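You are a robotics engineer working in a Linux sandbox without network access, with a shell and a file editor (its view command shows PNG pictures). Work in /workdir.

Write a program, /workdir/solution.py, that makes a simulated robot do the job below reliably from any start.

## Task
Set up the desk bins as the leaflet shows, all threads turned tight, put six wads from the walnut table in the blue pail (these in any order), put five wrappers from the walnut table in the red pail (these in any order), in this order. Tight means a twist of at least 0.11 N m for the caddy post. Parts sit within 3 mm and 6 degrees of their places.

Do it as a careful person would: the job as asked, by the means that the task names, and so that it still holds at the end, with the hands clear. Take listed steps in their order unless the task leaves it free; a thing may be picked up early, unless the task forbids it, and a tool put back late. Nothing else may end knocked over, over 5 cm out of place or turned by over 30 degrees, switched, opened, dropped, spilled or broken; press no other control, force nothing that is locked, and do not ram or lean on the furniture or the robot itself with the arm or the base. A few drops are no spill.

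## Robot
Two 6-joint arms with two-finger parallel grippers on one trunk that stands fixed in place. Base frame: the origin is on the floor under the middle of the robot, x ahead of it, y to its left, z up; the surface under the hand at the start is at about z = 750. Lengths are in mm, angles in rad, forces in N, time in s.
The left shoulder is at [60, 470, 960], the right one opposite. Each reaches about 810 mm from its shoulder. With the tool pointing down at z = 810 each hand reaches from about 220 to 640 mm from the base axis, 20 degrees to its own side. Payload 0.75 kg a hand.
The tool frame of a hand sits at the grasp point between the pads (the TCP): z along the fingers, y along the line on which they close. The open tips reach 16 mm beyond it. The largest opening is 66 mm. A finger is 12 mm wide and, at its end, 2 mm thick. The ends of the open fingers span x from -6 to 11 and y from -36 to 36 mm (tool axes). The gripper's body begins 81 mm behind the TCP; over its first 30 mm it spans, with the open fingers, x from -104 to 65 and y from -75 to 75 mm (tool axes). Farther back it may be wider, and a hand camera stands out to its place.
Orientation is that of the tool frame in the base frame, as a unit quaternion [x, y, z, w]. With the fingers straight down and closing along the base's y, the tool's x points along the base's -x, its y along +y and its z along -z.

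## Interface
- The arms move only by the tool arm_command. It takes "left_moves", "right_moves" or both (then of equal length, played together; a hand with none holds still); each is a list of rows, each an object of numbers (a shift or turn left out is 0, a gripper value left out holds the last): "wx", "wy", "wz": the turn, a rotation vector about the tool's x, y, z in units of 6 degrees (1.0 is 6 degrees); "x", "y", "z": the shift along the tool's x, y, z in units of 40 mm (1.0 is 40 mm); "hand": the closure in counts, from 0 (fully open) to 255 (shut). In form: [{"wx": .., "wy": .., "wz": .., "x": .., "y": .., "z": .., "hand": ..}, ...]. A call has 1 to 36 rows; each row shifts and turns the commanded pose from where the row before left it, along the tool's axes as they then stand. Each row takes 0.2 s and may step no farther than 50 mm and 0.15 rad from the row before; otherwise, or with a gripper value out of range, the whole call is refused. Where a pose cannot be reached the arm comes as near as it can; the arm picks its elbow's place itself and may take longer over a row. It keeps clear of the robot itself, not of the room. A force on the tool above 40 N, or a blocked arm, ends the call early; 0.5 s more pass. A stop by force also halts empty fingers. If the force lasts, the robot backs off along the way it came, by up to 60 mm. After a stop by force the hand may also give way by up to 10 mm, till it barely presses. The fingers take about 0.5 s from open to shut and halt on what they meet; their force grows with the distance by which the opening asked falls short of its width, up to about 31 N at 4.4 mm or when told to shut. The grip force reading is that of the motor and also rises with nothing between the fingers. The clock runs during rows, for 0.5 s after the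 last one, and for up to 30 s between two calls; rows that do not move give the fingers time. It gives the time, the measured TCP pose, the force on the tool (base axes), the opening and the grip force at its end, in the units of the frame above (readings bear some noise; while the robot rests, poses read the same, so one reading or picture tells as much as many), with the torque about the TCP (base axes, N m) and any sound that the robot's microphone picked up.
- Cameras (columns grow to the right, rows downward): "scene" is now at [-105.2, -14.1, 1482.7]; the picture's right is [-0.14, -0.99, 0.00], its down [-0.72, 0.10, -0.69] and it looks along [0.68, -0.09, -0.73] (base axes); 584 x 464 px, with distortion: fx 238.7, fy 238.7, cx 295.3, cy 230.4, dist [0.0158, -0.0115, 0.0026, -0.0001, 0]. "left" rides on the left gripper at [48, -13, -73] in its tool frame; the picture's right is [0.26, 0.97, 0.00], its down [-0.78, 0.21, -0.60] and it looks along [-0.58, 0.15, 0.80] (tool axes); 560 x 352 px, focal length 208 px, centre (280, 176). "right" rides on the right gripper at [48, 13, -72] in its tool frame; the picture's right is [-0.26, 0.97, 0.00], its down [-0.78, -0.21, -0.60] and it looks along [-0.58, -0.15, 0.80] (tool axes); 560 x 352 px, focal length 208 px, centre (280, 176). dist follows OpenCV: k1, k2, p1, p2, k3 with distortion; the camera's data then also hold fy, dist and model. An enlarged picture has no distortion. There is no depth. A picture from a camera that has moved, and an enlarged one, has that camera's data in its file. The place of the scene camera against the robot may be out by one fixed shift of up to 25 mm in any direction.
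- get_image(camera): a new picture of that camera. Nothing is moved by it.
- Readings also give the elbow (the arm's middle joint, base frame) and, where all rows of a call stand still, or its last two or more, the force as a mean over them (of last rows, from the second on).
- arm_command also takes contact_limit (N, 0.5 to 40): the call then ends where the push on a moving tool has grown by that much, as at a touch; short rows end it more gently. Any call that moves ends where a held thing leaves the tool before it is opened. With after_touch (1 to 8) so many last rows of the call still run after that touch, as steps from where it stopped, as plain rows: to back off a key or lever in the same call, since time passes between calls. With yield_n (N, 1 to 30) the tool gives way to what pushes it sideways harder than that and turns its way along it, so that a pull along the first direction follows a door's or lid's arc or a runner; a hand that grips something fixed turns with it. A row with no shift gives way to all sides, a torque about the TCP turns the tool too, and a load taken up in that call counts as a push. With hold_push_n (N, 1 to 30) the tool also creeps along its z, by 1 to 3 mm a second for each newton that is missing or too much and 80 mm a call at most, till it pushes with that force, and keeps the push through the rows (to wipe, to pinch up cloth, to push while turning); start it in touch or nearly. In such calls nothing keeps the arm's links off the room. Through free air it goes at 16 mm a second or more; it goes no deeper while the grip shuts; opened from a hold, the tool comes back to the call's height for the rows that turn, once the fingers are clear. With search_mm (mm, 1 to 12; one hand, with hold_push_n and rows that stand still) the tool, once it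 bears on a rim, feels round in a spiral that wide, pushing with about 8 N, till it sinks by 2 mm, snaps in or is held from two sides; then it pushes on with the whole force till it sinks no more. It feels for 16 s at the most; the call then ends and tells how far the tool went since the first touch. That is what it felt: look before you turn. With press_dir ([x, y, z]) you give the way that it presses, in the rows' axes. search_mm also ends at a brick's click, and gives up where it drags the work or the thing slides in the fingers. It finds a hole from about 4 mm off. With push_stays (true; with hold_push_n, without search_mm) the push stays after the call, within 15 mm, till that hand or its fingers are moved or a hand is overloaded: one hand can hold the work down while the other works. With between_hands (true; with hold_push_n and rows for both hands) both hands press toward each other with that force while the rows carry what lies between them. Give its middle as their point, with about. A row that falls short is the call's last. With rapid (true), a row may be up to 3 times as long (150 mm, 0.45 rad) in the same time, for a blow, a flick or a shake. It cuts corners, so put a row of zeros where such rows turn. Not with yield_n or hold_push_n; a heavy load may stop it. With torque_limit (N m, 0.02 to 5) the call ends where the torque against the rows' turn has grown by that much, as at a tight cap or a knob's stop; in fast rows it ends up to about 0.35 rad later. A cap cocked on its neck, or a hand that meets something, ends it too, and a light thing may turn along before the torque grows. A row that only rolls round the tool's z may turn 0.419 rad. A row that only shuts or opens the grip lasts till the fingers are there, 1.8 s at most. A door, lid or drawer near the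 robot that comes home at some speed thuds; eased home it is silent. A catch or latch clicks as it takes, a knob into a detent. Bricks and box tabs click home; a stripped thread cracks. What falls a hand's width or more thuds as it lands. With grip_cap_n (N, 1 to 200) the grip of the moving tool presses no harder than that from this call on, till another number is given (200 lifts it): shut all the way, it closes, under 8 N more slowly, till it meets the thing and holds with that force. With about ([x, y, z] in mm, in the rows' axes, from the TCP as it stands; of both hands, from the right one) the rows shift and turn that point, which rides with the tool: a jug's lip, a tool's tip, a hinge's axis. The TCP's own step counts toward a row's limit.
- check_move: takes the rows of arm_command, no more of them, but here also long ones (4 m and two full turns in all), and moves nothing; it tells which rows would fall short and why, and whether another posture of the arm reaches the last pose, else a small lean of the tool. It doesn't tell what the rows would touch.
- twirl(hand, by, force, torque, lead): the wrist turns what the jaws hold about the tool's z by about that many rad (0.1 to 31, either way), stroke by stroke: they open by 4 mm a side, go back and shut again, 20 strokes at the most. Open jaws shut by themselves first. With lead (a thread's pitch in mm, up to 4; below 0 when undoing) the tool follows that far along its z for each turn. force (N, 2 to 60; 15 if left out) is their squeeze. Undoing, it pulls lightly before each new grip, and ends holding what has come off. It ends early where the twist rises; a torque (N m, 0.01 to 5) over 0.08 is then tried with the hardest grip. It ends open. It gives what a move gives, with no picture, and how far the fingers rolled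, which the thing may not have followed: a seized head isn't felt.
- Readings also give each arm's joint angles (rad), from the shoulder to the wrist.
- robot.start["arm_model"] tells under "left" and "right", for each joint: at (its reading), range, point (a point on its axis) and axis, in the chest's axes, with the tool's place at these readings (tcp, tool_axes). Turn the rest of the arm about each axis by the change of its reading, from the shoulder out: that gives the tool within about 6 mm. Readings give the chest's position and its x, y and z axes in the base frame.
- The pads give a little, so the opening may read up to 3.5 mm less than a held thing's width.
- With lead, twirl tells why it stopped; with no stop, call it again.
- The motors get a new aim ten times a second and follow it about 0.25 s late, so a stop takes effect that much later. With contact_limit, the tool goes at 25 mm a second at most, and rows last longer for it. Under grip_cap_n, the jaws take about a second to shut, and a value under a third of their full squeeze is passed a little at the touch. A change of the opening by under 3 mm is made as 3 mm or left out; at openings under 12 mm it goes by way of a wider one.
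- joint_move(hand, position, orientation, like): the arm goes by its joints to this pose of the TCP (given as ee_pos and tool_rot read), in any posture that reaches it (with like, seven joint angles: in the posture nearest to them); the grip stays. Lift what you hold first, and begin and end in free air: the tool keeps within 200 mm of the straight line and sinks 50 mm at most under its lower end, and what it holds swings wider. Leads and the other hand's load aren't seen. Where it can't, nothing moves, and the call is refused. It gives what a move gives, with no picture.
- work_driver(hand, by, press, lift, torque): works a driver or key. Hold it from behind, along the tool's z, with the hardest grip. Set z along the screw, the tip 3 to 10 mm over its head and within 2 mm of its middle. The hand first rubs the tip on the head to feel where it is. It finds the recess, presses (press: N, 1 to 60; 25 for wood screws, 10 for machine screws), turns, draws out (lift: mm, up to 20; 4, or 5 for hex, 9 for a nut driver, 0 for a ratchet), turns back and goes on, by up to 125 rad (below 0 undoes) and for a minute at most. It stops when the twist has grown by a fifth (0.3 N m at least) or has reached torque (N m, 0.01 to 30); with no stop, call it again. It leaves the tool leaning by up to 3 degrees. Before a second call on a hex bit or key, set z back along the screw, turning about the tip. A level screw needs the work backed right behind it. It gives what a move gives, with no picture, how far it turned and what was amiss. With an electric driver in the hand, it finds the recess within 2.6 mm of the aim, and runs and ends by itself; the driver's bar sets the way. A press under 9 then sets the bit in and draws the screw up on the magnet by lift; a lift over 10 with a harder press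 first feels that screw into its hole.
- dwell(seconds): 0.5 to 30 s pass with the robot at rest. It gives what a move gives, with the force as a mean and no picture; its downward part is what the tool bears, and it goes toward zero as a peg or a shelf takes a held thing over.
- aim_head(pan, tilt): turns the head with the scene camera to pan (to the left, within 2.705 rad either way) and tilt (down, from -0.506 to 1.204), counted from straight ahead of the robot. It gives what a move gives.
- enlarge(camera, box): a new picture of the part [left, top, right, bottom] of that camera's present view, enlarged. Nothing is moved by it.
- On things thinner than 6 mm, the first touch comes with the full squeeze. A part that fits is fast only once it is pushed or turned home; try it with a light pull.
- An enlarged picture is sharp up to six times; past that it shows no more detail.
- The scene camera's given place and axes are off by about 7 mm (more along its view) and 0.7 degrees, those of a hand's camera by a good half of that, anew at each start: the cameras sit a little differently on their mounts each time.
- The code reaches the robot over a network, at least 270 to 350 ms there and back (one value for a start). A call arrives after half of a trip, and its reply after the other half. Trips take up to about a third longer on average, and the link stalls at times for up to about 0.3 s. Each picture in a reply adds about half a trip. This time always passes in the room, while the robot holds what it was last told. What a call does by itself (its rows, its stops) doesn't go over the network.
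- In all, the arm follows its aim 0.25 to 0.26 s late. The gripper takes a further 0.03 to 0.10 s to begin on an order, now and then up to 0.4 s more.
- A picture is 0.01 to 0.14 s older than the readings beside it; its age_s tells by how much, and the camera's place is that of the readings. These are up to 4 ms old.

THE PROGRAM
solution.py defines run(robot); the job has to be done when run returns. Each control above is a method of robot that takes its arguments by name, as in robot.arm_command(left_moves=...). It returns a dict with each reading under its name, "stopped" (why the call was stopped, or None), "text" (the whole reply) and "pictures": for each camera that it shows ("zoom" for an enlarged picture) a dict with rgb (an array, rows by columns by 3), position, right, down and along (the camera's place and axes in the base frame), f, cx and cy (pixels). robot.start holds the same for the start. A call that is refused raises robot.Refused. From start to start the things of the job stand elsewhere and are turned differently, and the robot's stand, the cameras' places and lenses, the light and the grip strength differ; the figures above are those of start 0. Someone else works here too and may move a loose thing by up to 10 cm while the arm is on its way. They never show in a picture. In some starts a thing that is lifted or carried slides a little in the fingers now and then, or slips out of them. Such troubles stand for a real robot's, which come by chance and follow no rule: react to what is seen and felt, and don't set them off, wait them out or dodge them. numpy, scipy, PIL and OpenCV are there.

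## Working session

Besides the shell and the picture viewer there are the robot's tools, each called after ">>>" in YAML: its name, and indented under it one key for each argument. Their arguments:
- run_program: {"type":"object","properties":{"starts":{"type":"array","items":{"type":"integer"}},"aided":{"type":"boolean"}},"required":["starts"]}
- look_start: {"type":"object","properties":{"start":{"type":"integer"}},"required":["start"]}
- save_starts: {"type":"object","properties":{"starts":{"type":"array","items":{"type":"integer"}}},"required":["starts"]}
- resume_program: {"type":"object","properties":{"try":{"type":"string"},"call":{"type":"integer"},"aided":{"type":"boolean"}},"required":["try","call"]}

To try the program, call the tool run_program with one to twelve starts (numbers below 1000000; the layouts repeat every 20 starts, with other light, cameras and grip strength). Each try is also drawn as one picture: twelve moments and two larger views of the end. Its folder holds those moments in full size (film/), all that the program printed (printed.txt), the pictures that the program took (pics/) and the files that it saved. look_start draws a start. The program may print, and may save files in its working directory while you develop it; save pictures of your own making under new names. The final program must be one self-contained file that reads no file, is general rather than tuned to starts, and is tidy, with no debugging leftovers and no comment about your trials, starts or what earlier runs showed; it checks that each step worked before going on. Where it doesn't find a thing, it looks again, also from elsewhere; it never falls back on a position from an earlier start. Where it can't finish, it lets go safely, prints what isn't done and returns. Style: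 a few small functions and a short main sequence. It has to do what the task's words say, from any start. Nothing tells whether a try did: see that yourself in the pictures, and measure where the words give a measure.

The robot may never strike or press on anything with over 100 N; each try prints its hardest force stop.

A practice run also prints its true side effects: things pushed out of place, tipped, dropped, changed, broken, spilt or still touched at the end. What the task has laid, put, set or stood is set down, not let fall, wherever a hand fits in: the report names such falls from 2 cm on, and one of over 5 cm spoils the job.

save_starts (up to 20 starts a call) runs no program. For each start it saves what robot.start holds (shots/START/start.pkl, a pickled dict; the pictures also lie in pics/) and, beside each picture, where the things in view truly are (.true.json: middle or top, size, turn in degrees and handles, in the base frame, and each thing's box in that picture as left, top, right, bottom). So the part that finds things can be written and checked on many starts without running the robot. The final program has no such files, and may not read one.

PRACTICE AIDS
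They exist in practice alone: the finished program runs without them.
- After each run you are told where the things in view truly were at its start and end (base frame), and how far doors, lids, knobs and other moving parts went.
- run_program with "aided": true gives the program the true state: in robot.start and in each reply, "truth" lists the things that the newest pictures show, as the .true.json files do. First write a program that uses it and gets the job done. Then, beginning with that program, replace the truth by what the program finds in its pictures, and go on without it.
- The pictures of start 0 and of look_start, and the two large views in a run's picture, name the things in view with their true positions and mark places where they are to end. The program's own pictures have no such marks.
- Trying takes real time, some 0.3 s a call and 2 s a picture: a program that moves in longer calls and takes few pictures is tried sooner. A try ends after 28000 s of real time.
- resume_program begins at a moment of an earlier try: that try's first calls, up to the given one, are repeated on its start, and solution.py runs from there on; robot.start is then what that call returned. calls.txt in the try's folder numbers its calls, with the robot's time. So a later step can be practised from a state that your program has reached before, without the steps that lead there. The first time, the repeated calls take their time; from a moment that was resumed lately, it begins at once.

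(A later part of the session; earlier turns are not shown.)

>>> run_program:
  starts: [0]

```text
start 0: the program ran to its end; ended at 55 s after 48 calls; force stops 0; side effects: none; picture: runs/003_start0/film.png
truly, at the start (base frame, mm): bin caddy middle [580.0, -99.0, 765.0], turned -88.0 degrees; blue pail middle [664.0, 139.0, 810.0], turned 90.0 degrees; blue sign middle [516.0, -536.0, 779.0], turned -112.0 degrees; red pail middle [629.0, -343.0, 810.0], turned 171.0 degrees; red sign middle [484.0, -523.0, 779.0], turned -112.0 degrees; caddy post middle [549.0, -549.0, 834.0], turned 68.0 degrees; carrying knob middle [599.0, 267.0, 767.0], turned -85.0 degrees; yellow pail ring middle [749.0, 300.0, 758.0], turned -24.0 degrees; green pail ring middle [684.0, -509.0, 758.0], turned 98.0 degrees; wad middle [388.0, -365.0, 763.0], turned -69.0 degrees; wad middle [368.0, 16.0, 763.0], turned -30.0 degrees; wad middle [478.0, -347.0, 763.0], turned -31.0 degrees; wad middle [297.0, -339.0, 762.0], turned -31.0 degrees; wad middle [430.0, 150.0, 761.0], turned -76.0 degrees; wad middle [348.0, 145.0, 762.0], turned 12.0 degrees; wrapper middle [702.0, -218.0, 760.0], turned 90.0 degrees
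truly, at the end (base frame, mm): bin caddy middle [580.0, -99.0, 765.0], turned -88.0 degrees; blue pail middle [664.0, 139.0, 810.0], turned 90.0 degrees; blue sign middle [516.0, -536.0, 779.0], turned -112.0 degrees; red pail middle [629.0, -343.0, 810.0], turned 171.0 degrees; red sign middle [484.0, -523.0, 779.0], turned -112.0 degrees; caddy post middle [549.0, -549.0, 834.0], turned 68.0 degrees; carrying knob middle [599.0, 267.0, 767.0], turned -85.0 degrees; yellow pail ring middle [749.0, 300.0, 758.0], turned -24.0 degrees; green pail ring middle [684.0, -509.0, 758.0], turned 98.0 degrees; wad middle [388.0, -365.0, 763.0], turned -69.0 degrees; blue pail top [664.0, 139.0, 754.0], turned 90.0 degrees; wad middle [368.0, 16.0, 763.0], turned -30.0 degrees; wad middle [478.0, -347.0, 763.0], turned -31.0 degrees; wad middle [297.0, -339.0, 762.0], turned -31.0 degrees; wad middle [430.0, 150.0, 761.0], turned -76.0 degrees; wad middle [348.0, 145.0, 762.0], turned 12.0 degrees
1 cmd [ 325. -496. 1070.] err [ 1.2  1.  -0.6] roterr [0.57 0.23 0.  ] None F [3.8, -0.4, 1.0] t 36.6 pics [] 0.52
right 1 cmd [ 325. -498. 1070.] err [ 1.1  0.8 -0.8] roterr [0.57 0.11 0.  ] None F [2.8, 0.8, 1.6] t 37.6 pics [] 0.4
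right 1 cmd [ 325. -500. 1070.] err [ 0.9  0.5 -0.5] roterr [0.57 0.11 0.  ] None F [1.7, 0.0, 0.2] t 38.7 pics [] 0.38
right 3 cmd [ 400. -500. 1000.] err [-4.1  2.3 -0.6] roterr [0.69 0.46 0.  ] None F [-4.7, -0.3, -1.6] t 40.2 pics [] 0.53
right 4 cmd [ 380. -470.  900.] err [2.  0.4 5.2] roterr [ 0.52 -0.33  0.08] None F [-0.2, -0.9, 2.2] t 42.5 pics [] 0.73
right 3 cmd [ 380. -470. 1000.] err [-2.3  1.1 -8.5] roterr [0.67 1.16 0.19] None F [1.3, -0.8, -2.1] t 44.4 pics [] 0.59
right 10 cmd [ 450. -150.  950.] err [-0.2 -0.1  2.3] roterr [0.   0.11 0.  ] None F [-5.0, -3.6, -1.9] t 47.2 pics [] 1.08
right 4 cmd [ 470. -120.  850.] err [-1.3 -3.4  2.8] roterr [-0.46  0.46  0.  ] None F [-4.0, -4.8, 0.7] t 49.4 pics [] 0.67
right 4 cmd [580. -99. 900.] err [-47.7  -9.6 -18.9] roterr [ 0.23 -0.34 -0.34] None F [-0.4, -1.0, 2.2] t 51.5 pics [] 0.63
time_s: 51.5
left_ee_pos: [347.6, 452.7, 1045.0]
left_tool_rot: [-0.002, 1.0, -0.01, -0.002]
left_contact_force: [0.9, -0.1, 0.3]
left_wrist_torque: [0.0, 0.03, 0.0]
left_grip_width: 66.0
left_grasp_force: 0.0
left_joint angles: [0.045, -0.23, 0.0, 1.871, 0.021, 1.504, 0.047]
left_elbow: [50.0, 469.7, 1265.9]
right_ee_pos: [532.3, -108.6, 881.1]
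right_tool_rot: [0.003, 1.0, 0.002, 0.003]
right_contact_force: [-0.4, -1.0, 2.2]
right_wrist_torque: [0.14, -0.08, 0.0]
right_grip_width: 66.0
right_grasp_force: 0.1
right_joint angles: [0.653, 1.138, 0.0, 0.269, -0.002, 1.73, 0.656]
right_elbow: [295.9, -288.8, 1031.9]
right hand out of reach, approached as far as the arm can: row 3 (row 3: the arm is stretched; short by 25.0 mm and 0.0 rad)
right joints allow a turn about the tool's z of: [2.269, -3.665]
chest position: [0.1, 0.2, 960.0]
chest axes: [[1.0, 0.0, 0.0], [0.0, 1.0, 0.0], [0.0, 0.0, 1.0]]
head pan, tilt: [0.002, 0.848]
{'stopped': None, 'text': 'right hand would fall short: row 1 (row 1: the arm is stretched; short by 80.0 mm and 0.0 rad; no clear posture reaches the last pose from here)', 'right hand would fall short': 'row 1 (row 1: the arm is stretched; short by 80.0 mm and 0.0 rad; no clear posture reaches the last pose from here)', 'pictures': {}}
right 9 cmd [ 300. -200. 1000.] err [-48.3  -7.1 -24.4] roterr [-0.34  0.    0.  ] None F [2.2, 3.1, 0.9] t 55.3 pics [] 1.13
```

```bash
cd /workdir; cat runs/002_start0/printed.txt; ls runs/002_start0/pics; head -5 runs/002_start0/calls.txt | cut -c1-300
```

```text
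cat: runs/002_start0/printed.txt: No such file or directory
ls: cannot access 'runs/002_start0/pics': No such file or directory
head: cannot open 'runs/002_start0/calls.txt' for reading: No such file or directory
```

```bash
cd /workdir; cat runs/003_start0/printed.txt | head -120; ls runs/003_start0/pics; head -5 runs/003_start0/calls.txt | cut -c1-300; python3 -c "
import importlib
for m in ['matplotlib','skimage','sklearn','numba','torch','PIL']:
    try: importlib.import_module(m);print(m,'ok')
    except Exception as e: print(m,'no')
"; which gcc g++
```

```text
left 3 cmd [ 350.   25. 1050.] err [0.8 0.9 3.4] roterr [-0.34  0.    0.23] None F [-2.0, 4.0, 0.1] t 1.3 pics [] 0.47
time_s: 1.3
left_ee_pos: [350.8, 25.9, 1053.4]
left_tool_rot: [-0.002, 1.0, -0.003, 0.0]
left_contact_force: [-2.0, 4.0, 0.1]
left_wrist_torque: [-0.07, 0.03, -0.02]
left_grip_width: 66.0
left_grasp_force: 0.2
left_joint angles: [0.99, 0.829, 0.0, 0.278, 0.003, 2.032, 0.995]
left_elbow: [203.0, 250.9, 1119.0]
right_ee_pos: [325.0, -313.5, 1070.2]
right_tool_rot: [-0.001, 1.0, -0.004, -0.006]
right_contact_force: [-2.1, -2.2, -1.3]
right_wrist_torque: [0.04, -0.09, 0.02]
right_grip_width: 66.0
right_grasp_force: 0.1
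right_joint angles: [0.536, -0.161, 0.0, 1.717, -0.002, 1.6, 0.532]
right_elbow: [68.9, -463.7, 1266.0]
left joints allow a turn about the tool's z of: [4.014, -1.92]
chest position: [0.1, 0.2, 960.0]
chest axes: [[1.0, 0.0, 0.0], [0.0, 1.0, 0.0], [0.0, 0.0, 1.0]]
head pan, tilt: [-0.138, 0.813]
dict_keys(['stopped', 'text', 'time_s', 'left_ee_pos', 'left_tool_rot', 'left_contact_force', 'left_wrist_torque', 'left_grip_width', 'left_grasp_force', 'left_joint angles', 'left_elbow', 'right_ee_pos', 'right_tool_rot', 'right_contact_force', 'right_wrist_torque', 'right_grip_width', 'right_grasp_force', 'right_joint angles', 'right_elbow', "left joints allow a turn about the tool's z of", 'chest position', 'chest axes', 'head pan, tilt', 'pictures'])
left 13 cmd [ 350.  450. 1050.] err [ 0.1  2.3 -4.9] roterr [-1.03  0.23  0.34] None F [3.6, -0.7, 1.2] t 4.8 pics [] 1.25
right 6 cmd [ 325. -500. 1070.] err [-0.1  0.9 -1.5] roterr [ 0.46  0.34 -0.11] None F [2.4, -0.6, 1.7] t 7.0 pics [] 0.69
time_s: 8.4
left_ee_pos: [349.3, 452.5, 1044.6]
left_tool_rot: [-0.002, 1.0, -0.01, -0.004]
left_contact_force: [3.3, -0.3, 2.2]
left_wrist_torque: [0.07, 0.06, 0.02]
left_grip_width: 66.0
left_grasp_force: 0.1
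left_joint angles: [0.047, -0.223, 0.0, 1.866, 0.019, 1.506, 0.049]
left_elbow: [52.0, 470.0, 1266.2]
right_ee_pos: [324.8, -499.2, 1068.3]
right_tool_rot: [0.0, 1.0, 0.005, -0.003]
right_contact_force: [2.1, 0.9, 1.9]
right_wrist_torque: [-0.03, 0.12, -0.02]
right_grip_width: 66.0
right_grasp_force: 0.1
right_joint angles: [-0.117, -0.302, 0.0, 1.859, 0.009, 1.592, -0.117]
right_elbow: [27.9, -465.9, 1264.0]
chest position: [0.1, 0.2, 960.0]
chest axes: [[1.0, 0.0, 0.0], [0.0, 1.0, 0.0], [0.0, 0.0, 1.0]]
head pan, tilt: [0.002, 0.848]
taken
0.7684595584869385
0.6679022312164307
0.6726880073547363
right 1 cmd [ 326. -500. 1070.] err [-1.3  0.8 -1.8] roterr [0.57 0.34 0.  ] None F [0.4, -0.2, 0.1] t 11.4 pics [] 0.41
right 1 cmd [ 327. -500. 1070.] err [-2.8  0.5 -1.7] roterr [0.57 0.34 0.  ] None F [-1.3, 0.4, -1.5] t 12.5 pics [] 0.36
right 1 cmd [ 328. -500. 1070.] err [-3.3  0.4 -1.7] roterr [0.57 0.34 0.  ] None F [-2.2, 0.4, -1.9] t 13.5 pics [] 0.34
right 1 cmd [ 329. -500. 1070.] err [-2.9  0.2 -1.8] roterr [0.57 0.34 0.  ] None F [-3.0, 0.5, -2.6] t 14.6 pics [] 0.36
right 1 cmd [ 331. -500. 1070.] err [-3.6  0.  -1.7] roterr [0.57 0.34 0.  ] None F [-2.2, 1.1, -2.0] t 15.6 pics [] 0.62
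right 1 cmd [ 333. -500. 1070.] err [-3.3 -0.4 -1.8] roterr [0.57 0.34 0.  ] None F [-2.7, 0.1, -1.9] t 16.6 pics [] 0.38
right 1 cmd [ 335. -500. 1070.] err [-4.3 -0.2 -2. ] roterr [0.57 0.34 0.  ] None F [-3.2, 0.2, -2.6] t 17.7 pics [] 0.36
right 1 cmd [ 334. -500. 1070.] err [-3.1 -0.2 -1.9] roterr [0.57 0.34 0.  ] None F [-1.8, 0.2, -1.2] t 18.7 pics [] 0.37
right 1 cmd [ 333. -500. 1070.] err [-2.  -0.2 -1.8] roterr [0.57 0.34 0.  ] None F [-1.5, 0.4, -1.2] t 19.8 pics [] 0.37
right 1 cmd [ 331. -500. 1070.] err [ 0.1 -0.2 -1.7] roterr [0.57 0.34 0.  ] None F [0.1, 0.2, 0.5] t 20.8 pics [] 0.63
right 1 cmd [ 329. -500. 1070.] err [ 1.7 -0.1 -1.6] roterr [0.57 0.23 0.  ] None F [4.6, 0.3, 1.3] t 21.8 pics [] 0.37
right 1 cmd [ 327. -500. 1070.] err [ 2.1  0.1 -1.1] roterr [0.57 0.23 0.  ] None F [3.9, -0.1, 1.6] t 22.9 pics [] 0.38
right 1 cmd [ 325. -500. 1070.] err [ 2.1  0.  -0.8] roterr [0.57 0.11 0.  ] None F [4.3, 0.0, 1.6] t 23.9 pics [] 0.38
right 1 cmd [ 325. -500. 1070.] err [ 1.9  0.  -0.9] roterr [0.57 0.11 0.  ] None F [3.9, 0.5, 1.2] t 25.0 pics [] 0.36
right 1 cmd [ 325. -500. 1070.] err [ 1.7  0.  -1. ] roterr [0.57 0.11 0.  ] None F [3.9, 0.3, 1.2] t 26.0 pics [] 0.58
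right 1 cmd [ 325. -500. 1072.] err [ 0.8  0.  -2.8] roterr [0.57 0.34 0.  ] None F [3.8, -0.5, 0.5] t 27.1 pics [] 0.39
right 1 cmd [ 325. -500. 1074.] err [-0.5  0.3 -4.8] roterr [0.69 0.69 0.  ] None F [0.5, -0.3, -1.0] t 28.1 pics [] 0.36
right 1 cmd [ 325. -500. 1076.] err [-1.4  0.5 -5.4] roterr [0.69 0.92 0.  ] None F [0.4, 0.0, -1.9] t 29.2 pics [] 0.37
right 1 cmd [ 325. -500. 1074.] err [-1.3  0.5 -3. ] roterr [0.69 0.8  0.  ] None F [1.5, -0.1, -0.5] t 30.2 pics [] 0.38
right 1 cmd [ 325. -500. 1072.] err [-0.3  0.  -1. ] roterr [0.69 0.34 0.  ] None F [1.2, -0.2, 1.8] t 31.3 pics [] 0.71
right 1 cmd [ 325. -500. 1070.] err [0.9 0.1 0.1] roterr [0.57 0.11 0.  ] None F [3.8, -0.3, 1.7] t 32.3 pics [] 0.38
right 1 cmd [ 325. -498. 1070.] err [ 0.8 -0.9 -0.6] roterr [0.57 0.23 0.  ] None F [2.7, -1.5, 1.4] t 33.4 pics [] 0.41
right 1 cmd [ 325. -496. 1070.] err [ 1.  -0.7 -0.4] roterr [0.57 0.23 0.  ] None F [2.1, -0.2, 1.6] t 34.5 pics [] 0.41
right 1 cmd [ 325. -494. 1070.] err [ 1.4 -0.5 -0.6] roterr [0.57 0.23 0.11] None F [2.4, 0.7, 1.5] t 35.5 pics [] 0.37
right 1 cmd [ 325. -496. 1070.] err [ 1.2  1.  -0.6] roterr [0.57 0.23 0.  ] None F [3.8, -0.4, 1.0] t 36.6 pics [] 0.52
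right 1 cmd [ 325. -498. 1070.] err [ 1.1  0.8 -0.8] roterr [0.57 0.11 0.  ] None F [2.8, 0.8, 1.6] t 37.6 pics [] 0.4
right 1 cmd [ 325. -500. 1070.] err [ 0.9  0.5 -0.5] roterr [0.57 0.11 0.  ] None F [1.7, 0.0, 0.2] t 38.7 pics [] 0.38
right 3 cmd [ 400. -500. 1000.] err [-4.1  2.3 -0.6] roterr [0.69 0.46 0.  ] None F [-4.7, -0.3, -1.6] t 40.2 pics [] 0.53
right 4 cmd [ 380. -470.  900.] err [2.  0.4 5.2] roterr [ 0.52 -0.33  0.08] None F [-0.2, -0.9, 2.2] t 42.5 pics [] 0.73
right 3 cmd [ 380. -470. 1000.] err [-2.3  1.1 -8.5] roterr [0.67 1.16 0.19] None F [1.3, -0.8, -2.1] t 44.4 pics [] 0.59
right 10 cmd [ 450. -150.  950.] err [-0.2 -0.1  2.3] roterr [0.   0.11 0.  ] None F [-5.0, -3.6, -1.9] t 47.2 pics [] 1.08
right 4 cmd [ 470. -120.  850.] err [-1.3 -3.4  2.8] roterr [-0.46  0.46  0.  ] None F [-4.0, -4.8, 0.7] t 49.4 pics [] 0.67
right 4 cmd [580. -99. 900.] err [-47.7  -9.6 -18.9] roterr [ 0.23 -0.34 -0.34] None F [-0.4, -1.0, 2.2] t 51.5 pics [] 0.63
time_s: 51.5
left_ee_pos: [347.6, 452.7, 1045.0]
left_tool_rot: [-0.002, 1.0, -0.01, -0.002]
left_contact_force: [0.9, -0.1, 0.3]
left_wrist_torque: [0.0, 0.03, 0.0]
left_grip_width: 66.0
left_grasp_force: 0.0
left_joint angles: [0.045, -0.23, 0.0, 1.871, 0.021, 1.504, 0.047]
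left_elbow: [50.0, 469.7, 1265.9]
right_ee_pos: [532.3, -108.6, 881.1]
right_tool_rot: [0.003, 1.0, 0.002, 0.003]
right_contact_force: [-0.4, -1.0, 2.2]
right_wrist_torque: [0.14, -0.08, 0.0]
right_grip_width: 66.0
right_grasp_force: 0.1
right_joint angles: [0.653, 1.138, 0.0, 0.269, -0.002, 1.73, 0.656]
right_elbow: [295.9, -288.8, 1031.9]
right hand out of reach, approached as far as the arm can: row 3 (row 3: the arm is stretched; short by 25.0 mm and 0.0 rad)
right joints allow a turn about the tool's z of: [2.269, -3.665]
chest position: [0.1, 0.2, 960.0]
chest axes: [[1.0, 0.0, 0.0], [0.0, 1.0, 0.0], [0.0, 0.0, 1.0]]
head pan, tilt: [0.002, 0.848]
{'stopped': None, 'text': 'right hand would fall short: row 1 (row 1: the arm is stretched; short by 80.0 mm and 0.0 rad; no clear posture reaches the last pose from here)', 'right hand would fall short': 'row 1 (row 1: the arm is stretched; short by 80.0 mm and 0.0 rad; no clear posture reaches the last pose from here)', 'pictures': {}}
right 9 cmd [ 300. -200. 1000.] err [-48.3  -7.1 -24.4] roterr [-0.34  0.    0.  ] None F [2.2, 3.1, 0.9] t 55.3 pics [] 1.13
000_left.json
000_left.png
000_right.json
000_right.png
000_scene.json
000_scene.png
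006_scene.json
006_scene.png
007_zoom.json
007_zoom.png
008_zoom.json
008_zoom.png
009_zoom.json
009_zoom.png
043_right.json
043_right.png
046_right.json
046_right.png
050_right.json
050_right.png
052_right.json
052_right.png
054_right.json
054_right.png
1 1.3 s arm_command
2 4.8 s arm_command
3 7.0 s arm_command
4 8.4 s aim_head
5 8.8 s get_image
matplotlib no
skimage no
sklearn no
numba no
torch no
PIL okwhich: no gcc in (/usr/local/sbin:/usr/local/bin:/usr/sbin:/usr/bin:/sbin:/bin)
which: no g++ in (/usr/local/sbin:/usr/local/bin:/usr/sbin:/usr/bin:/sbin:/bin)
```

```bash
cd /workdir; cat > dev/mont.py <<'E'
import sys,cv2,numpy as np,os
def mont(files,out,cols=2,scale=1.0,gamma=1.0):
    ims=[cv2.imread(f) if isinstance(f,str) else f for f in files]
    h=max(i.shape[0] for i in ims);w=max(i.shape[1] for i in ims)
    rows=(len(ims)+cols-1)//cols
    M=np.zeros((rows*h,cols*w,3),np.uint8)
    for k,i in enumerate(ims):
        if gamma!=1: i=(255*(i/255.)**gamma).astype(np.uint8)
        i=i.copy()
        if isinstance(files[k],str): cv2.putText(i,os.path.basename(files[k])[:-4],(3,12),0,0.45,(0,255,255),1)
        M[k//cols*h:k//cols*h+i.shape[0],k%cols*w:k%cols*w+i.shape[1]]=i
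    if scale!=1: M=cv2.resize(M,None,fx=scale,fy=scale,interpolation=cv2.INTER_AREA if scale<1 else cv2.INTER_CUBIC)
    cv2.imwrite(out,M)
if __name__=='__main__':
    import argparse
    p=argparse.ArgumentParser();p.add_argument('f',nargs='+');p.add_argument('-c',type=int,default=2);p.add_argument('-s',type=float,default=1);p.add_argument('-g',type=float,default=1);p.add_argument('-o',default='/tmp/m.png')
    a=p.parse_args();mont(a.f,a.o,a.c,a.s,a.g)
E
cd runs/003_start0/pics; python3 /workdir/dev/mont.py 006_scene.png 00[789]_zoom.png -g 0.8 -o /tmp/m0.png;python3 /workdir/dev/mont.py 0[45]*_right.png -g 0.8 -o /tmp/m1.png
```

```text
(no output)
```

View /tmp/m0.png

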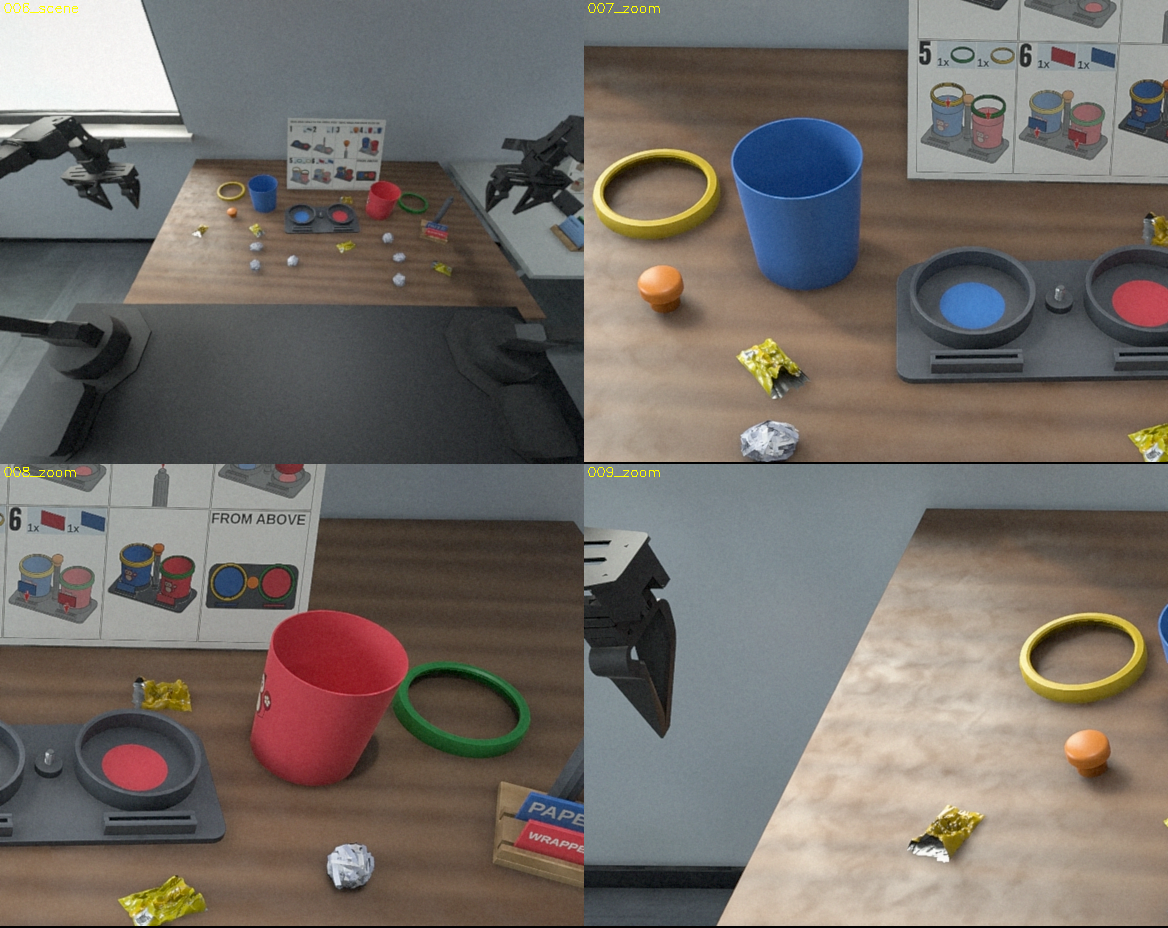

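View /tmp/m1.png

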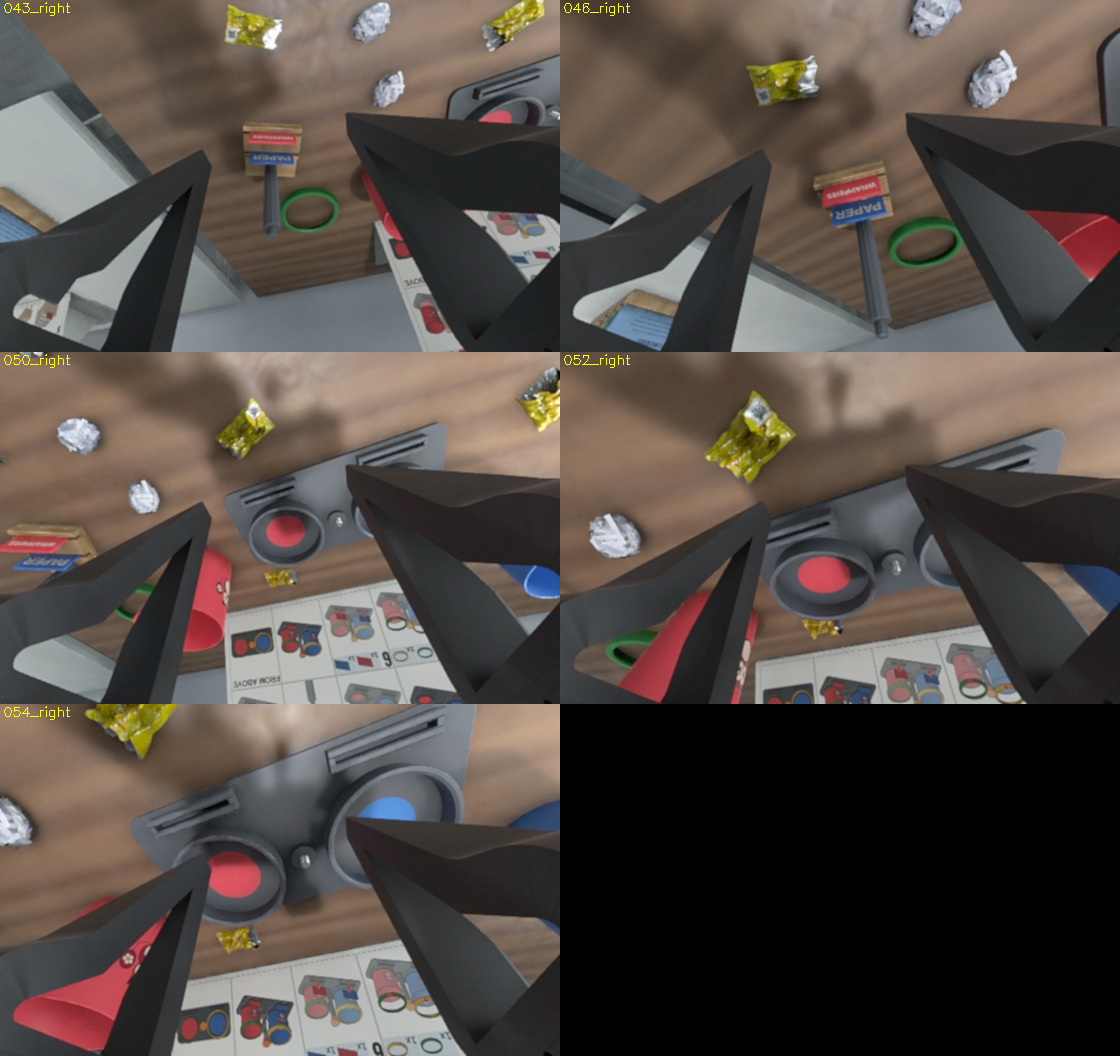

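```bash
cd /workdir; cat > dev/base.py <<'E'
import numpy as np, pickle, time, cv2
from scipy.spatial.transform import Rotation as Rot
LOG=[]
def unit(v): v=np.asarray(v,float);return v/np.linalg.norm(v)
def rotv(v): return Rot.from_rotvec(np.asarray(v,float)).as_matrix()
def down(yaw=0,lean=0,leandir=0):
    """tool down, yawed; fingers leaning out toward azimuth leandir"""
    R=Rot.from_euler('z',yaw,degrees=True).as_matrix()@np.diag([-1.,1,-1])
    a=np.radians(leandir)
    return rotv(np.array([np.sin(a),-np.cos(a),0])*np.radians(lean))@R
SH={'left':np.array([60,470,960.]),'right':np.array([60,-470,960.])}
def wristd(side,p,R): return np.linalg.norm(np.asarray(p)-200*R[:,2]-SH[side])
def azim(side,p): d=np.asarray(p)[:2]-SH[side][:2];return np.degrees(np.arctan2(d[1],d[0]))
class Arm:
    def __init__(s,robot,side):
        s.robot=robot;s.side=side;s.read(robot.start);s.cp=s.p.copy();s.cR=s.R.copy()
    def read(s,r):
        s.p=np.array(r[s.side+'_ee_pos']);s.R=Rot.from_quat(r[s.side+'_tool_rot']).as_matrix();s.last=r
        s.q=np.array(r[s.side+'_joint angles']);s.F=np.array(r[s.side+'_contact_force']);s.w=r[s.side+'_grip_width']
    def rows(s,p,R,step=40,rstep=.14,hand=None):
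        rv=Rot.from_matrix(s.cR.T@R).as_rotvec()
        n=int(max(1,np.ceil(np.linalg.norm(p-s.cp)/step),np.ceil(np.linalg.norm(rv)/rstep)))
        out=[];d=(p-s.cp)/n;Rk=s.cR.copy()
        for k in range(n):
            t=Rk.T@d/40;w=np.degrees(rv/n)/6
            row=dict(x=t[0],y=t[1],z=t[2],wx=w[0],wy=w[1],wz=w[2])
            if hand is not None: row['hand']=hand
            out.append({k:float(v) for k,v in row.items()});Rk=Rk@rotv(rv/n)
        return out
    def send(s,rows,**kw):
        r=s.robot.arm_command(**{s.side+'_moves':rows},**kw);s.read(r);return r
    def go(s,p,R=None,hand=None,step=40,quiet=False,**kw):
        p=np.array(p,float);R=s.cR if R is None else R
        rows=s.rows(p,R,hand=hand,step=step)
        r=s.send(rows,**kw)
        s.cp=p;s.cR=R
        odd=[l for l in r['text'].split('\n') if not l.startswith(('time_s','left_','right_','chest','head','left joints','right joints'))]
        if not quiet or odd or r['stopped']: print(s.side,len(rows),'cmd',p.round(1),'err',(s.p-p).round(1),'rot',np.degrees(Rot.from_matrix(s.R@R.T).as_rotvec()).round(1),r['stopped'],'F',s.F,'w',s.w,'t',r['time_s'],odd)
        if r['stopped'] or any('reach' in l for l in odd): s.cp=s.p.copy();s.cR=s.R.copy()
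        return r
    def grip(s,hand,**kw):
        r=s.send([dict(hand=hand)],**kw);print(s.side,'grip',hand,s.w,r[s.side+'_grasp_force'],r['stopped']);return r
    def pic(s,box=None,tag=''):
        r=s.robot.get_image(camera=s.side) if box is None else s.robot.enlarge(camera=s.side,box=[float(b) for b in box])
        p=list(r['pictures'].values())[0]
        LOG.append(dict(cam=s.side,tag=tag,box=box,pic=p,read={k:v for k,v in s.last.items() if k not in('pictures','text')},cp=s.cp.copy(),cR=s.cR.copy(),truth=r.get('truth')))
        return p
def scene(robot,box=None,tag='',arm=None):
    r=robot.get_image(camera='scene') if box is None else robot.enlarge(camera='scene',box=[float(b) for b in box])
    p=list(r['pictures'].values())[0]
    LOG.append(dict(cam='scene',tag=tag,box=box,pic=p,truth=r.get('truth'),read=None if arm is None else {k:v for k,v in arm.last.items() if k not in('pictures','text')}))
    return p
def proj(pic,P):
    d=np.asarray(P,float)-pic['position'];z=d@pic['along']
    return np.stack([pic['cx']+pic['f']*(d@pic['right'])/z,pic['cy']+pic['f']*(d@pic['down'])/z],-1)
def boxat(pic,P,w):
    u,v=proj(pic,P);H,W=pic['rgb'].shape[:2];h=w*H/W
    u=np.clip(u,w/2,W-w/2);v=np.clip(v,h/2,H-h/2)
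    return [u-w/2,v-h/2,u+w/2,v+h/2]
def save(robot):
    pickle.dump(dict(log=LOG,start=robot.start),open('log.pkl','wb'))
def truth(robot,name):
    return [t for t in robot.start['truth'] if t['name']==name and 'centre' in t][0]
CAMP={'left':np.array([48,-13,-73.]),'right':np.array([48,13,-72.])}
def lookpose(side,target,dist,yaw,lean,leandir=None,pitch=20):
    """tool pose with the target at dist from the camera, pitch degrees off the tool axis toward the fingers"""
    R=down(yaw,lean,yaw if leandir is None else leandir)
    c=CAMP[side];h=-unit([c[0],c[1],0])
    d=h*np.sin(np.radians(pitch))+np.array([0,0,1])*np.cos(np.radians(pitch))
    return np.asarray(target,float)-R@(c+d*dist),R
E
cat > dev/e2.py <<'E'
def run(robot):
    L=Arm(robot,'left');Rr=Arm(robot,'right')
    L.go([300,500,1080],down());Rr.go([300,-560,1080],down())
    robot.aim_head(pan=0,tilt=0.85)
    S=scene(robot)
    for P,w in (([580,-99,760],100),([580,-175,760],60),([580,-22,760],60),([580,-99,765],30),([510,-540,810],70),([549,-549,880],40),([599,267,767],30),([749,300,758],50),([629,-343,810],60)):
        scene(robot,boxat(S,P,w),tag=str(P))
    for b in ([284,116,336,156],[330,116,386,156],[284,150,336,192],[330,150,386,192]): scene(robot,b,'leaflet')
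    # rack and post
    for tgt,dist,yaw,lean in (([510,-540,790],170,-22,35),([549,-549,890],130,-22,20),([549,-549,900],130,-22,0),([684,-509,758],260,0,20)):
        p,R=lookpose('right',tgt,dist,yaw,lean)
        if tgt[0]==684: p=np.array([560,-450,950.])
        print(wristd('right',p,R))
        Rr.go([Rr.cp[0],Rr.cp[1],1000]);Rr.go([p[0],p[1],1000],R);Rr.go(p,R);a=Rr.pic();Rr.pic(boxat(a,tgt,200))
    Rr.go([450,-450,1000],down(30))
    for tgt,dist,yaw,lean in (([580,-99,765],220,36,10),([580,-99,765],130,36,25),([525,-175,765],120,20,10),([580,-175,760],150,30,15)):
        p,R=lookpose('right',tgt,dist,yaw,lean);print(wristd('right',p,R))
        Rr.go([p[0],p[1],930],R);Rr.go(p,R);a=Rr.pic();Rr.pic(boxat(a,tgt,200));Rr.go([p[0],p[1],930],R)
    Rr.go([300,-500,1000],down())
    for tgt,dist,yaw,lean in (([599,267,767],130,-20,30),([749,300,758],190,-10,35)):
        p,R=lookpose('left',tgt,dist,yaw,lean);print(wristd('left',p,R))
        L.go([p[0],p[1],950],R);L.go(p,R);a=L.pic();L.pic(boxat(a,tgt,200));L.go([p[0],p[1],950],R)
    L.go([300,500,1000],down())
    # gripper shape
    Rr.go([400,-200,950],down())
    for yaw in (0,45,90,135,-45,-90):
        Rr.go([400,-200,950],down(yaw),hand=0)
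        scene(robot,boxat(S,[400,-200,1040],130),tag=f'grip{yaw}',arm=Rr)
    Rr.go([400,-200,950],down(0),hand=255);Rr.grip(255);scene(robot,boxat(S,[400,-200,1040],130),tag='gripshut',arm=Rr);Rr.pic()
    save(robot)
E
cat dev/base.py dev/e2.py > solution.py
```

```text
(no output)
```

>>> run_program:
  starts: [0]
  aided: true

```text
start 0: the program ran to its end; ended at 104 s after 87 calls; force stops 0; side effects: none; picture: runs/004_start0/film.png
truly, at the start (base frame, mm): bin caddy middle [580.0, -99.0, 765.0], turned -88.0 degrees; blue pail middle [664.0, 139.0, 810.0], turned 90.0 degrees; blue sign middle [516.0, -536.0, 779.0], turned -112.0 degrees; red pail middle [629.0, -343.0, 810.0], turned 171.0 degrees; red sign middle [484.0, -523.0, 779.0], turned -112.0 degrees; caddy post middle [549.0, -549.0, 834.0], turned 68.0 degrees; carrying knob middle [599.0, 267.0, 767.0], turned -85.0 degrees; yellow pail ring middle [749.0, 300.0, 758.0], turned -24.0 degrees; green pail ring middle [684.0, -509.0, 758.0], turned 98.0 degrees; wad middle [388.0, -365.0, 763.0], turned -69.0 degrees; wad middle [368.0, 16.0, 763.0], turned -30.0 degrees; wad middle [478.0, -347.0, 763.0], turned -31.0 degrees; wad middle [297.0, -339.0, 762.0], turned -31.0 degrees; wad middle [430.0, 150.0, 761.0], turned -76.0 degrees; wad middle [348.0, 145.0, 762.0], turned 12.0 degrees; wrapper middle [702.0, -218.0, 760.0], turned 90.0 degrees
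truly, at the end (base frame, mm): bin caddy middle [580.0, -99.0, 765.0], turned -88.0 degrees; blue pail middle [664.0, 139.0, 810.0], turned 90.0 degrees; blue sign middle [516.0, -536.0, 779.0], turned -112.0 degrees; red pail middle [629.0, -343.0, 810.0], turned 171.0 degrees; red sign middle [484.0, -523.0, 779.0], turned -112.0 degrees; caddy post middle [549.0, -549.0, 834.0], turned 68.0 degrees; carrying knob middle [599.0, 267.0, 767.0], turned -85.0 degrees; yellow pail ring middle [749.0, 300.0, 758.0], turned -24.0 degrees; green pail ring middle [684.0, -509.0, 758.0], turned 98.0 degrees; wad middle [388.0, -365.0, 763.0], turned -69.0 degrees; blue pail top [664.0, 139.0, 754.0], turned 90.0 degrees; wad middle [368.0, 16.0, 763.0], turned -30.0 degrees; wad middle [478.0, -347.0, 763.0], turned -31.0 degrees; wad middle [297.0, -339.0, 762.0], turned -31.0 degrees; wad middle [430.0, 150.0, 761.0], turned -76.0 degrees; wad middle [348.0, 145.0, 762.0], turned 12.0 degrees
t 50.2 []
right 4 cmd [ 526.9 -176.7  806.6] err [1.  1.7 6.3] rot [0.3 0.1 0. ] None F [1.6 0.7 1.4] w 66.0 t 51.8 []
right 4 cmd [ 526.9 -176.7  930. ] err [ -1.4  -1.1 -16.5] rot [-1.1  1.9 -0.2] None F [-0.6  0.2 -3.2] w 66.0 t 54.4 []
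530.1096476103022
right 2 cmd [ 563.1 -184.3  930. ] err [-1.3 -2.1 -0.4] rot [-0.5  0.6 -0.6] None F [-5.4 -3.6 -0.1] w 66.0 t 55.8 []
right 3 cmd [ 563.1 -184.3  826.2] err [1.2 0.9 4.9] rot [-0.  -0.1 -0.2] None F [0.  0.7 1.2] w 66.0 t 57.2 []
right 3 cmd [ 563.1 -184.3  930. ] err [ -1.5  -0.4 -18.7] rot [-1.1  1.6 -0.3] None F [ 0.7  0.7 -2.4] w 66.0 t 59.6 []
right 11 cmd [ 300. -500. 1000.] err [ 2.1  4.7 -0.8] rot [ 0.5 -0.2  0.1] None F [3.3 0.2 1.7] w 66.0 t 62.6 []
456.4774234102446
left 10 cmd [580.5 275.2 950. ] err [-6.1  2.9 -1.5] rot [-0.5  1.1  0.4] None F [-4.5  1.9 -0.1] w 66.0 t 65.5 []
left 4 cmd [580.5 275.2 812.1] err [ 1.4 -1.   8. ] rot [-0.8  0.   0.1] None F [ 0.3 -1.   1.7] w 66.0 t 67.2 []
left 4 cmd [580.5 275.2 950. ] err [ -3.1   2.2 -14.9] rot [0.1 1.9 0. ] None F [ 0.7 -0.9 -2.9] w 66.0 t 70.0 []
524.8205288172185
left 3 cmd [676.8 308.7 950. ] err [-2.9 -0.9 -1.4] rot [-1.   0.5 -0.1] None F [-6.4  2.  -0.9] w 66.0 t 71.4 []
left 3 cmd [676.8 308.7 836. ] err [-0.7 -1.9  3.1] rot [-1.1  0.   0. ] None F [ 1.1 -0.1  1.8] w 66.0 t 72.9 []
left 3 cmd [676.8 308.7 950. ] err [ -2.6  -1.  -22. ] rot [-0.4  2.  -0. ] None F [ 0.2  0.2 -3. ] w 66.0 t 75.3 []
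left 11 cmd [ 300.  500. 1000.] err [ 0.9  1.2 -3. ] rot [-1.3 -0.2  0.3] None F [ 2.7 -0.4 -0.4] w 66.0 t 78.4 []
right 9 cmd [ 400. -200.  950.] err [-1.3 -0.7 -2.2] rot [0.  0.1 0.2] None F [-2.8 -2.6 -1.2] w 66.0 t 81.0 []
right 1 cmd [ 400. -200.  950.] err [-0.2 -0.1 -2.2] rot [0.  0.1 0.2] None F [-2.9 -2.9 -0.1] w 66.0 t 82.1 []
right 6 cmd [ 400. -200.  950.] err [-0.4 -1.1 -1.5] rot [-0.5  0.3 -0.2] None F [-0.3 -0.1  0.5] w 66.0 t 84.7 []
right 6 cmd [ 400. -200.  950.] err [ 0.2 -1.  -1.4] rot [-0.4  0.1 -0.4] None F [-1.1 -0.2 -0.2] w 66.0 t 87.2 []
right 6 cmd [ 400. -200.  950.] err [ 0.1 -0.4 -1.3] rot [-0.3 -0.  -0.2] None F [0.1 1.3 0.8] w 66.0 t 89.8 []
right 23 cmd [ 400. -200.  950.] err [-0.6 -0.5 -0.8] rot [-0.3  0.2  0.4] None F [-0.5 -0.5  0.4] w 66.0 t 95.7 []
right 6 cmd [ 400. -200.  950.] err [-0.2 -0.4 -0.8] rot [-0.3  0.2  0.5] None F [0.  0.3 0.5] w 66.0 t 98.3 []
right 12 cmd [ 400. -200.  950.] err [ 0.2  0.5 -0.8] rot [-0.2 -0.1 -0.3] None F [ 0.  -0.6  0. ] w 0.0 t 102.1 []
right grip 255 0.0 24.7 None
```

```bash
cd /workdir/runs/004_start0; ls . pics | grep -v json | tr '\n' ' '; F=($(ls pics/*zoom.png)); python3 /workdir/dev/mont.py ${F[@]:0:9} -c 3 -g 0.7 -o /tmp/m0.png;python3 /workdir/dev/mont.py ${F[@]:9:4} -c 2 -g 0.8 -o /tmp/m1.png
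```

```text
.: calls.txt film film.png log.pkl pics printed.txt solution.py  pics: 000_left.png 000_right.png 000_scene.png 005_scene.png 006_zoom.png 007_zoom.png 008_zoom.png 009_zoom.png 010_zoom.png 011_zoom.png 012_zoom.png 013_zoom.png 014_zoom.png 015_zoom.png 017_zoom.png 018_zoom.png 019_zoom.png 024_right.png 025_zoom.png 030_right.png 031_zoom.png 036_right.png 037_zoom.png 042_right.png 043_zoom.png 048_right.png 049_zoom.png 054_right.png 055_zoom.png 060_right.png 061_zoom.png 066_right.png 067_zoom.png 073_left.png 074_zoom.png 079_left.png 081_zoom.png 087_zoom.png 090_zoom.png 092_zoom.png 095_zoom.png 098_zoom.png 100_zoom.png 104_zoom.png 105_right.png 
```

View /tmp/m0.png

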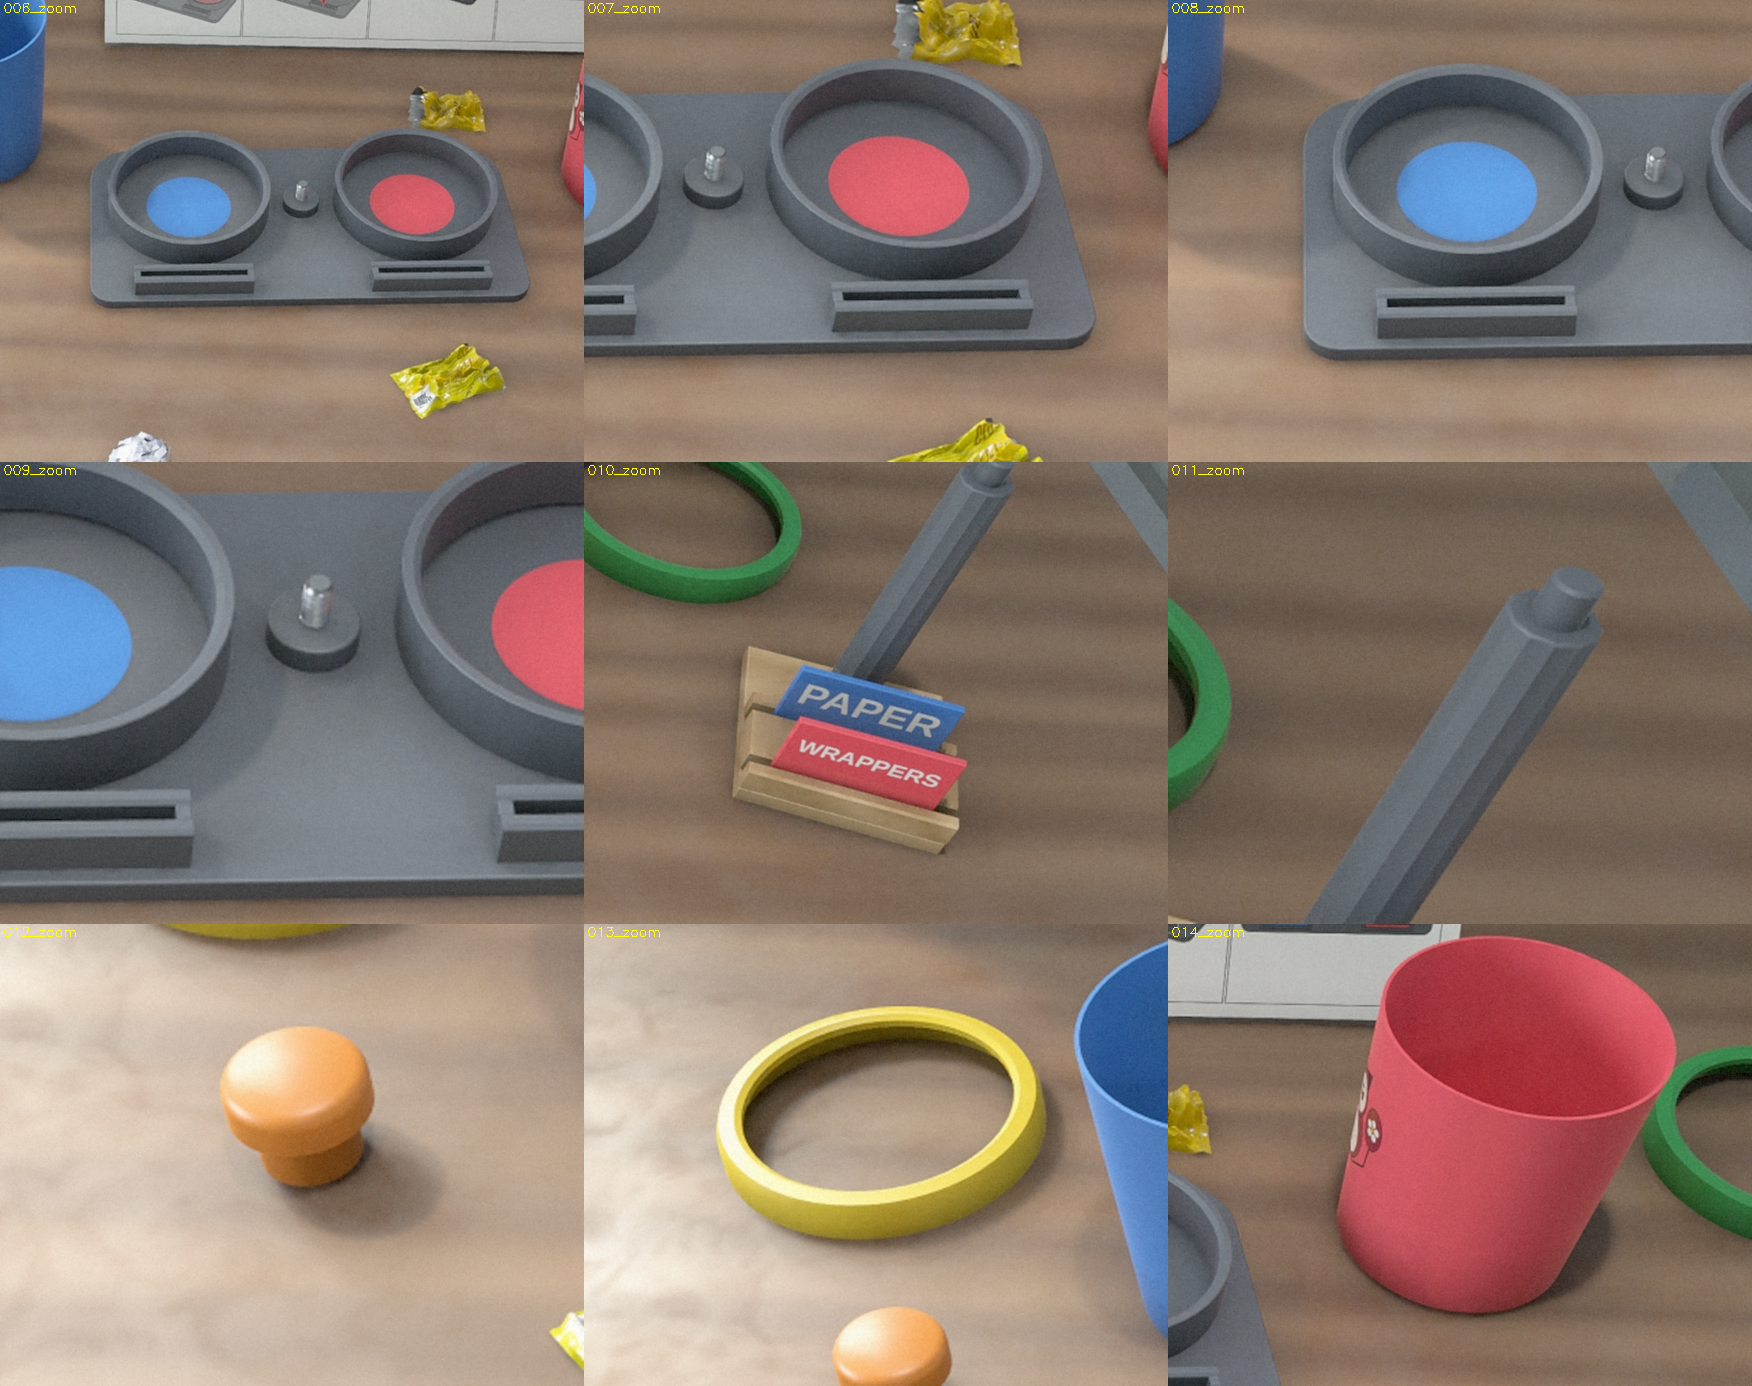

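View /tmp/m1.png

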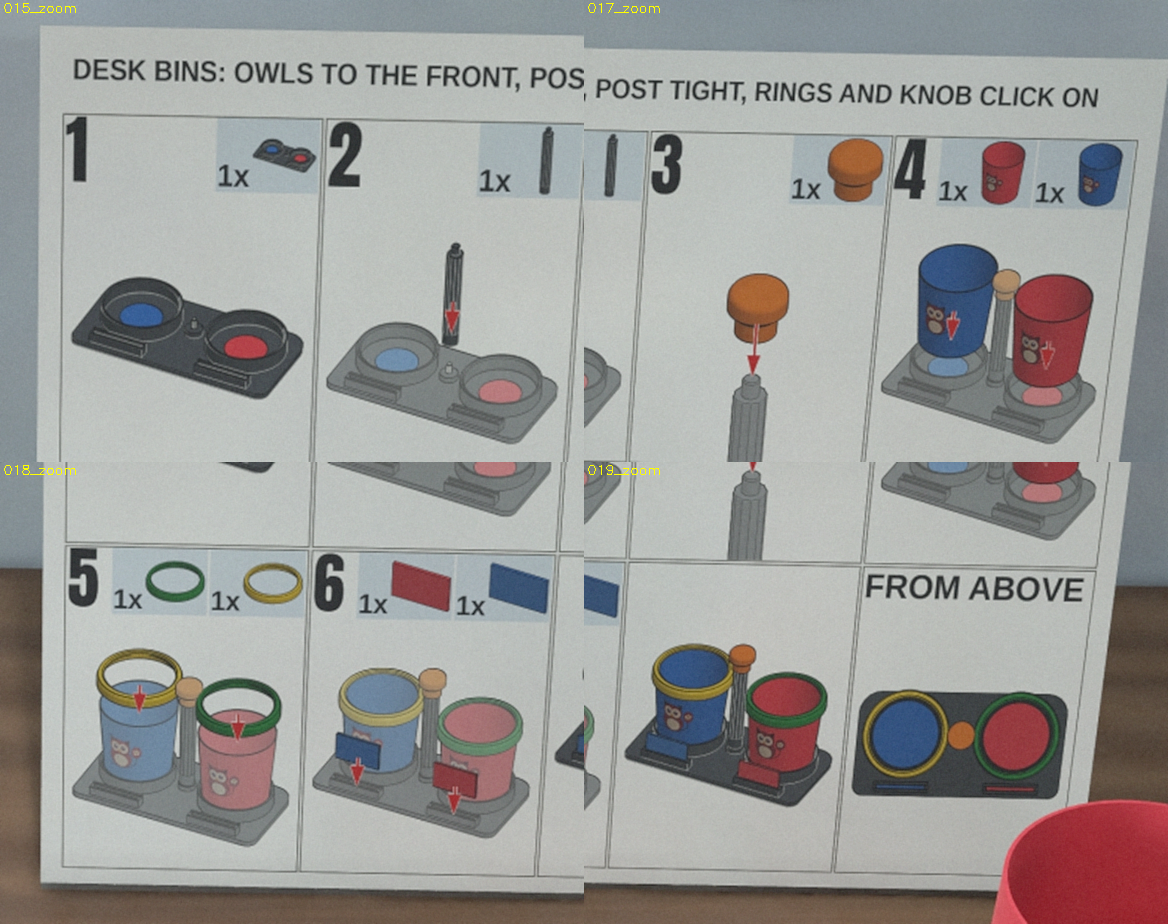

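```bash
cd /workdir/runs/004_start0/pics; python3 /workdir/dev/mont.py 024_right.png 025_zoom.png 030_right.png 031_zoom.png 036_right.png 037_zoom.png 048_right.png 049_zoom.png 054_right.png 061_zoom.png  073_left.png 081_zoom.png -c 3 -g 0.7 -o /tmp/m0.png;python3 /workdir/dev/mont.py 087_zoom.png 090_zoom.png 092_zoom.png 095_zoom.png 098_zoom.png 100_zoom.png 104_zoom.png 105_right.png -c 3 -g 0.55 -o /tmp/m1.png
```

```text
(no output)
```

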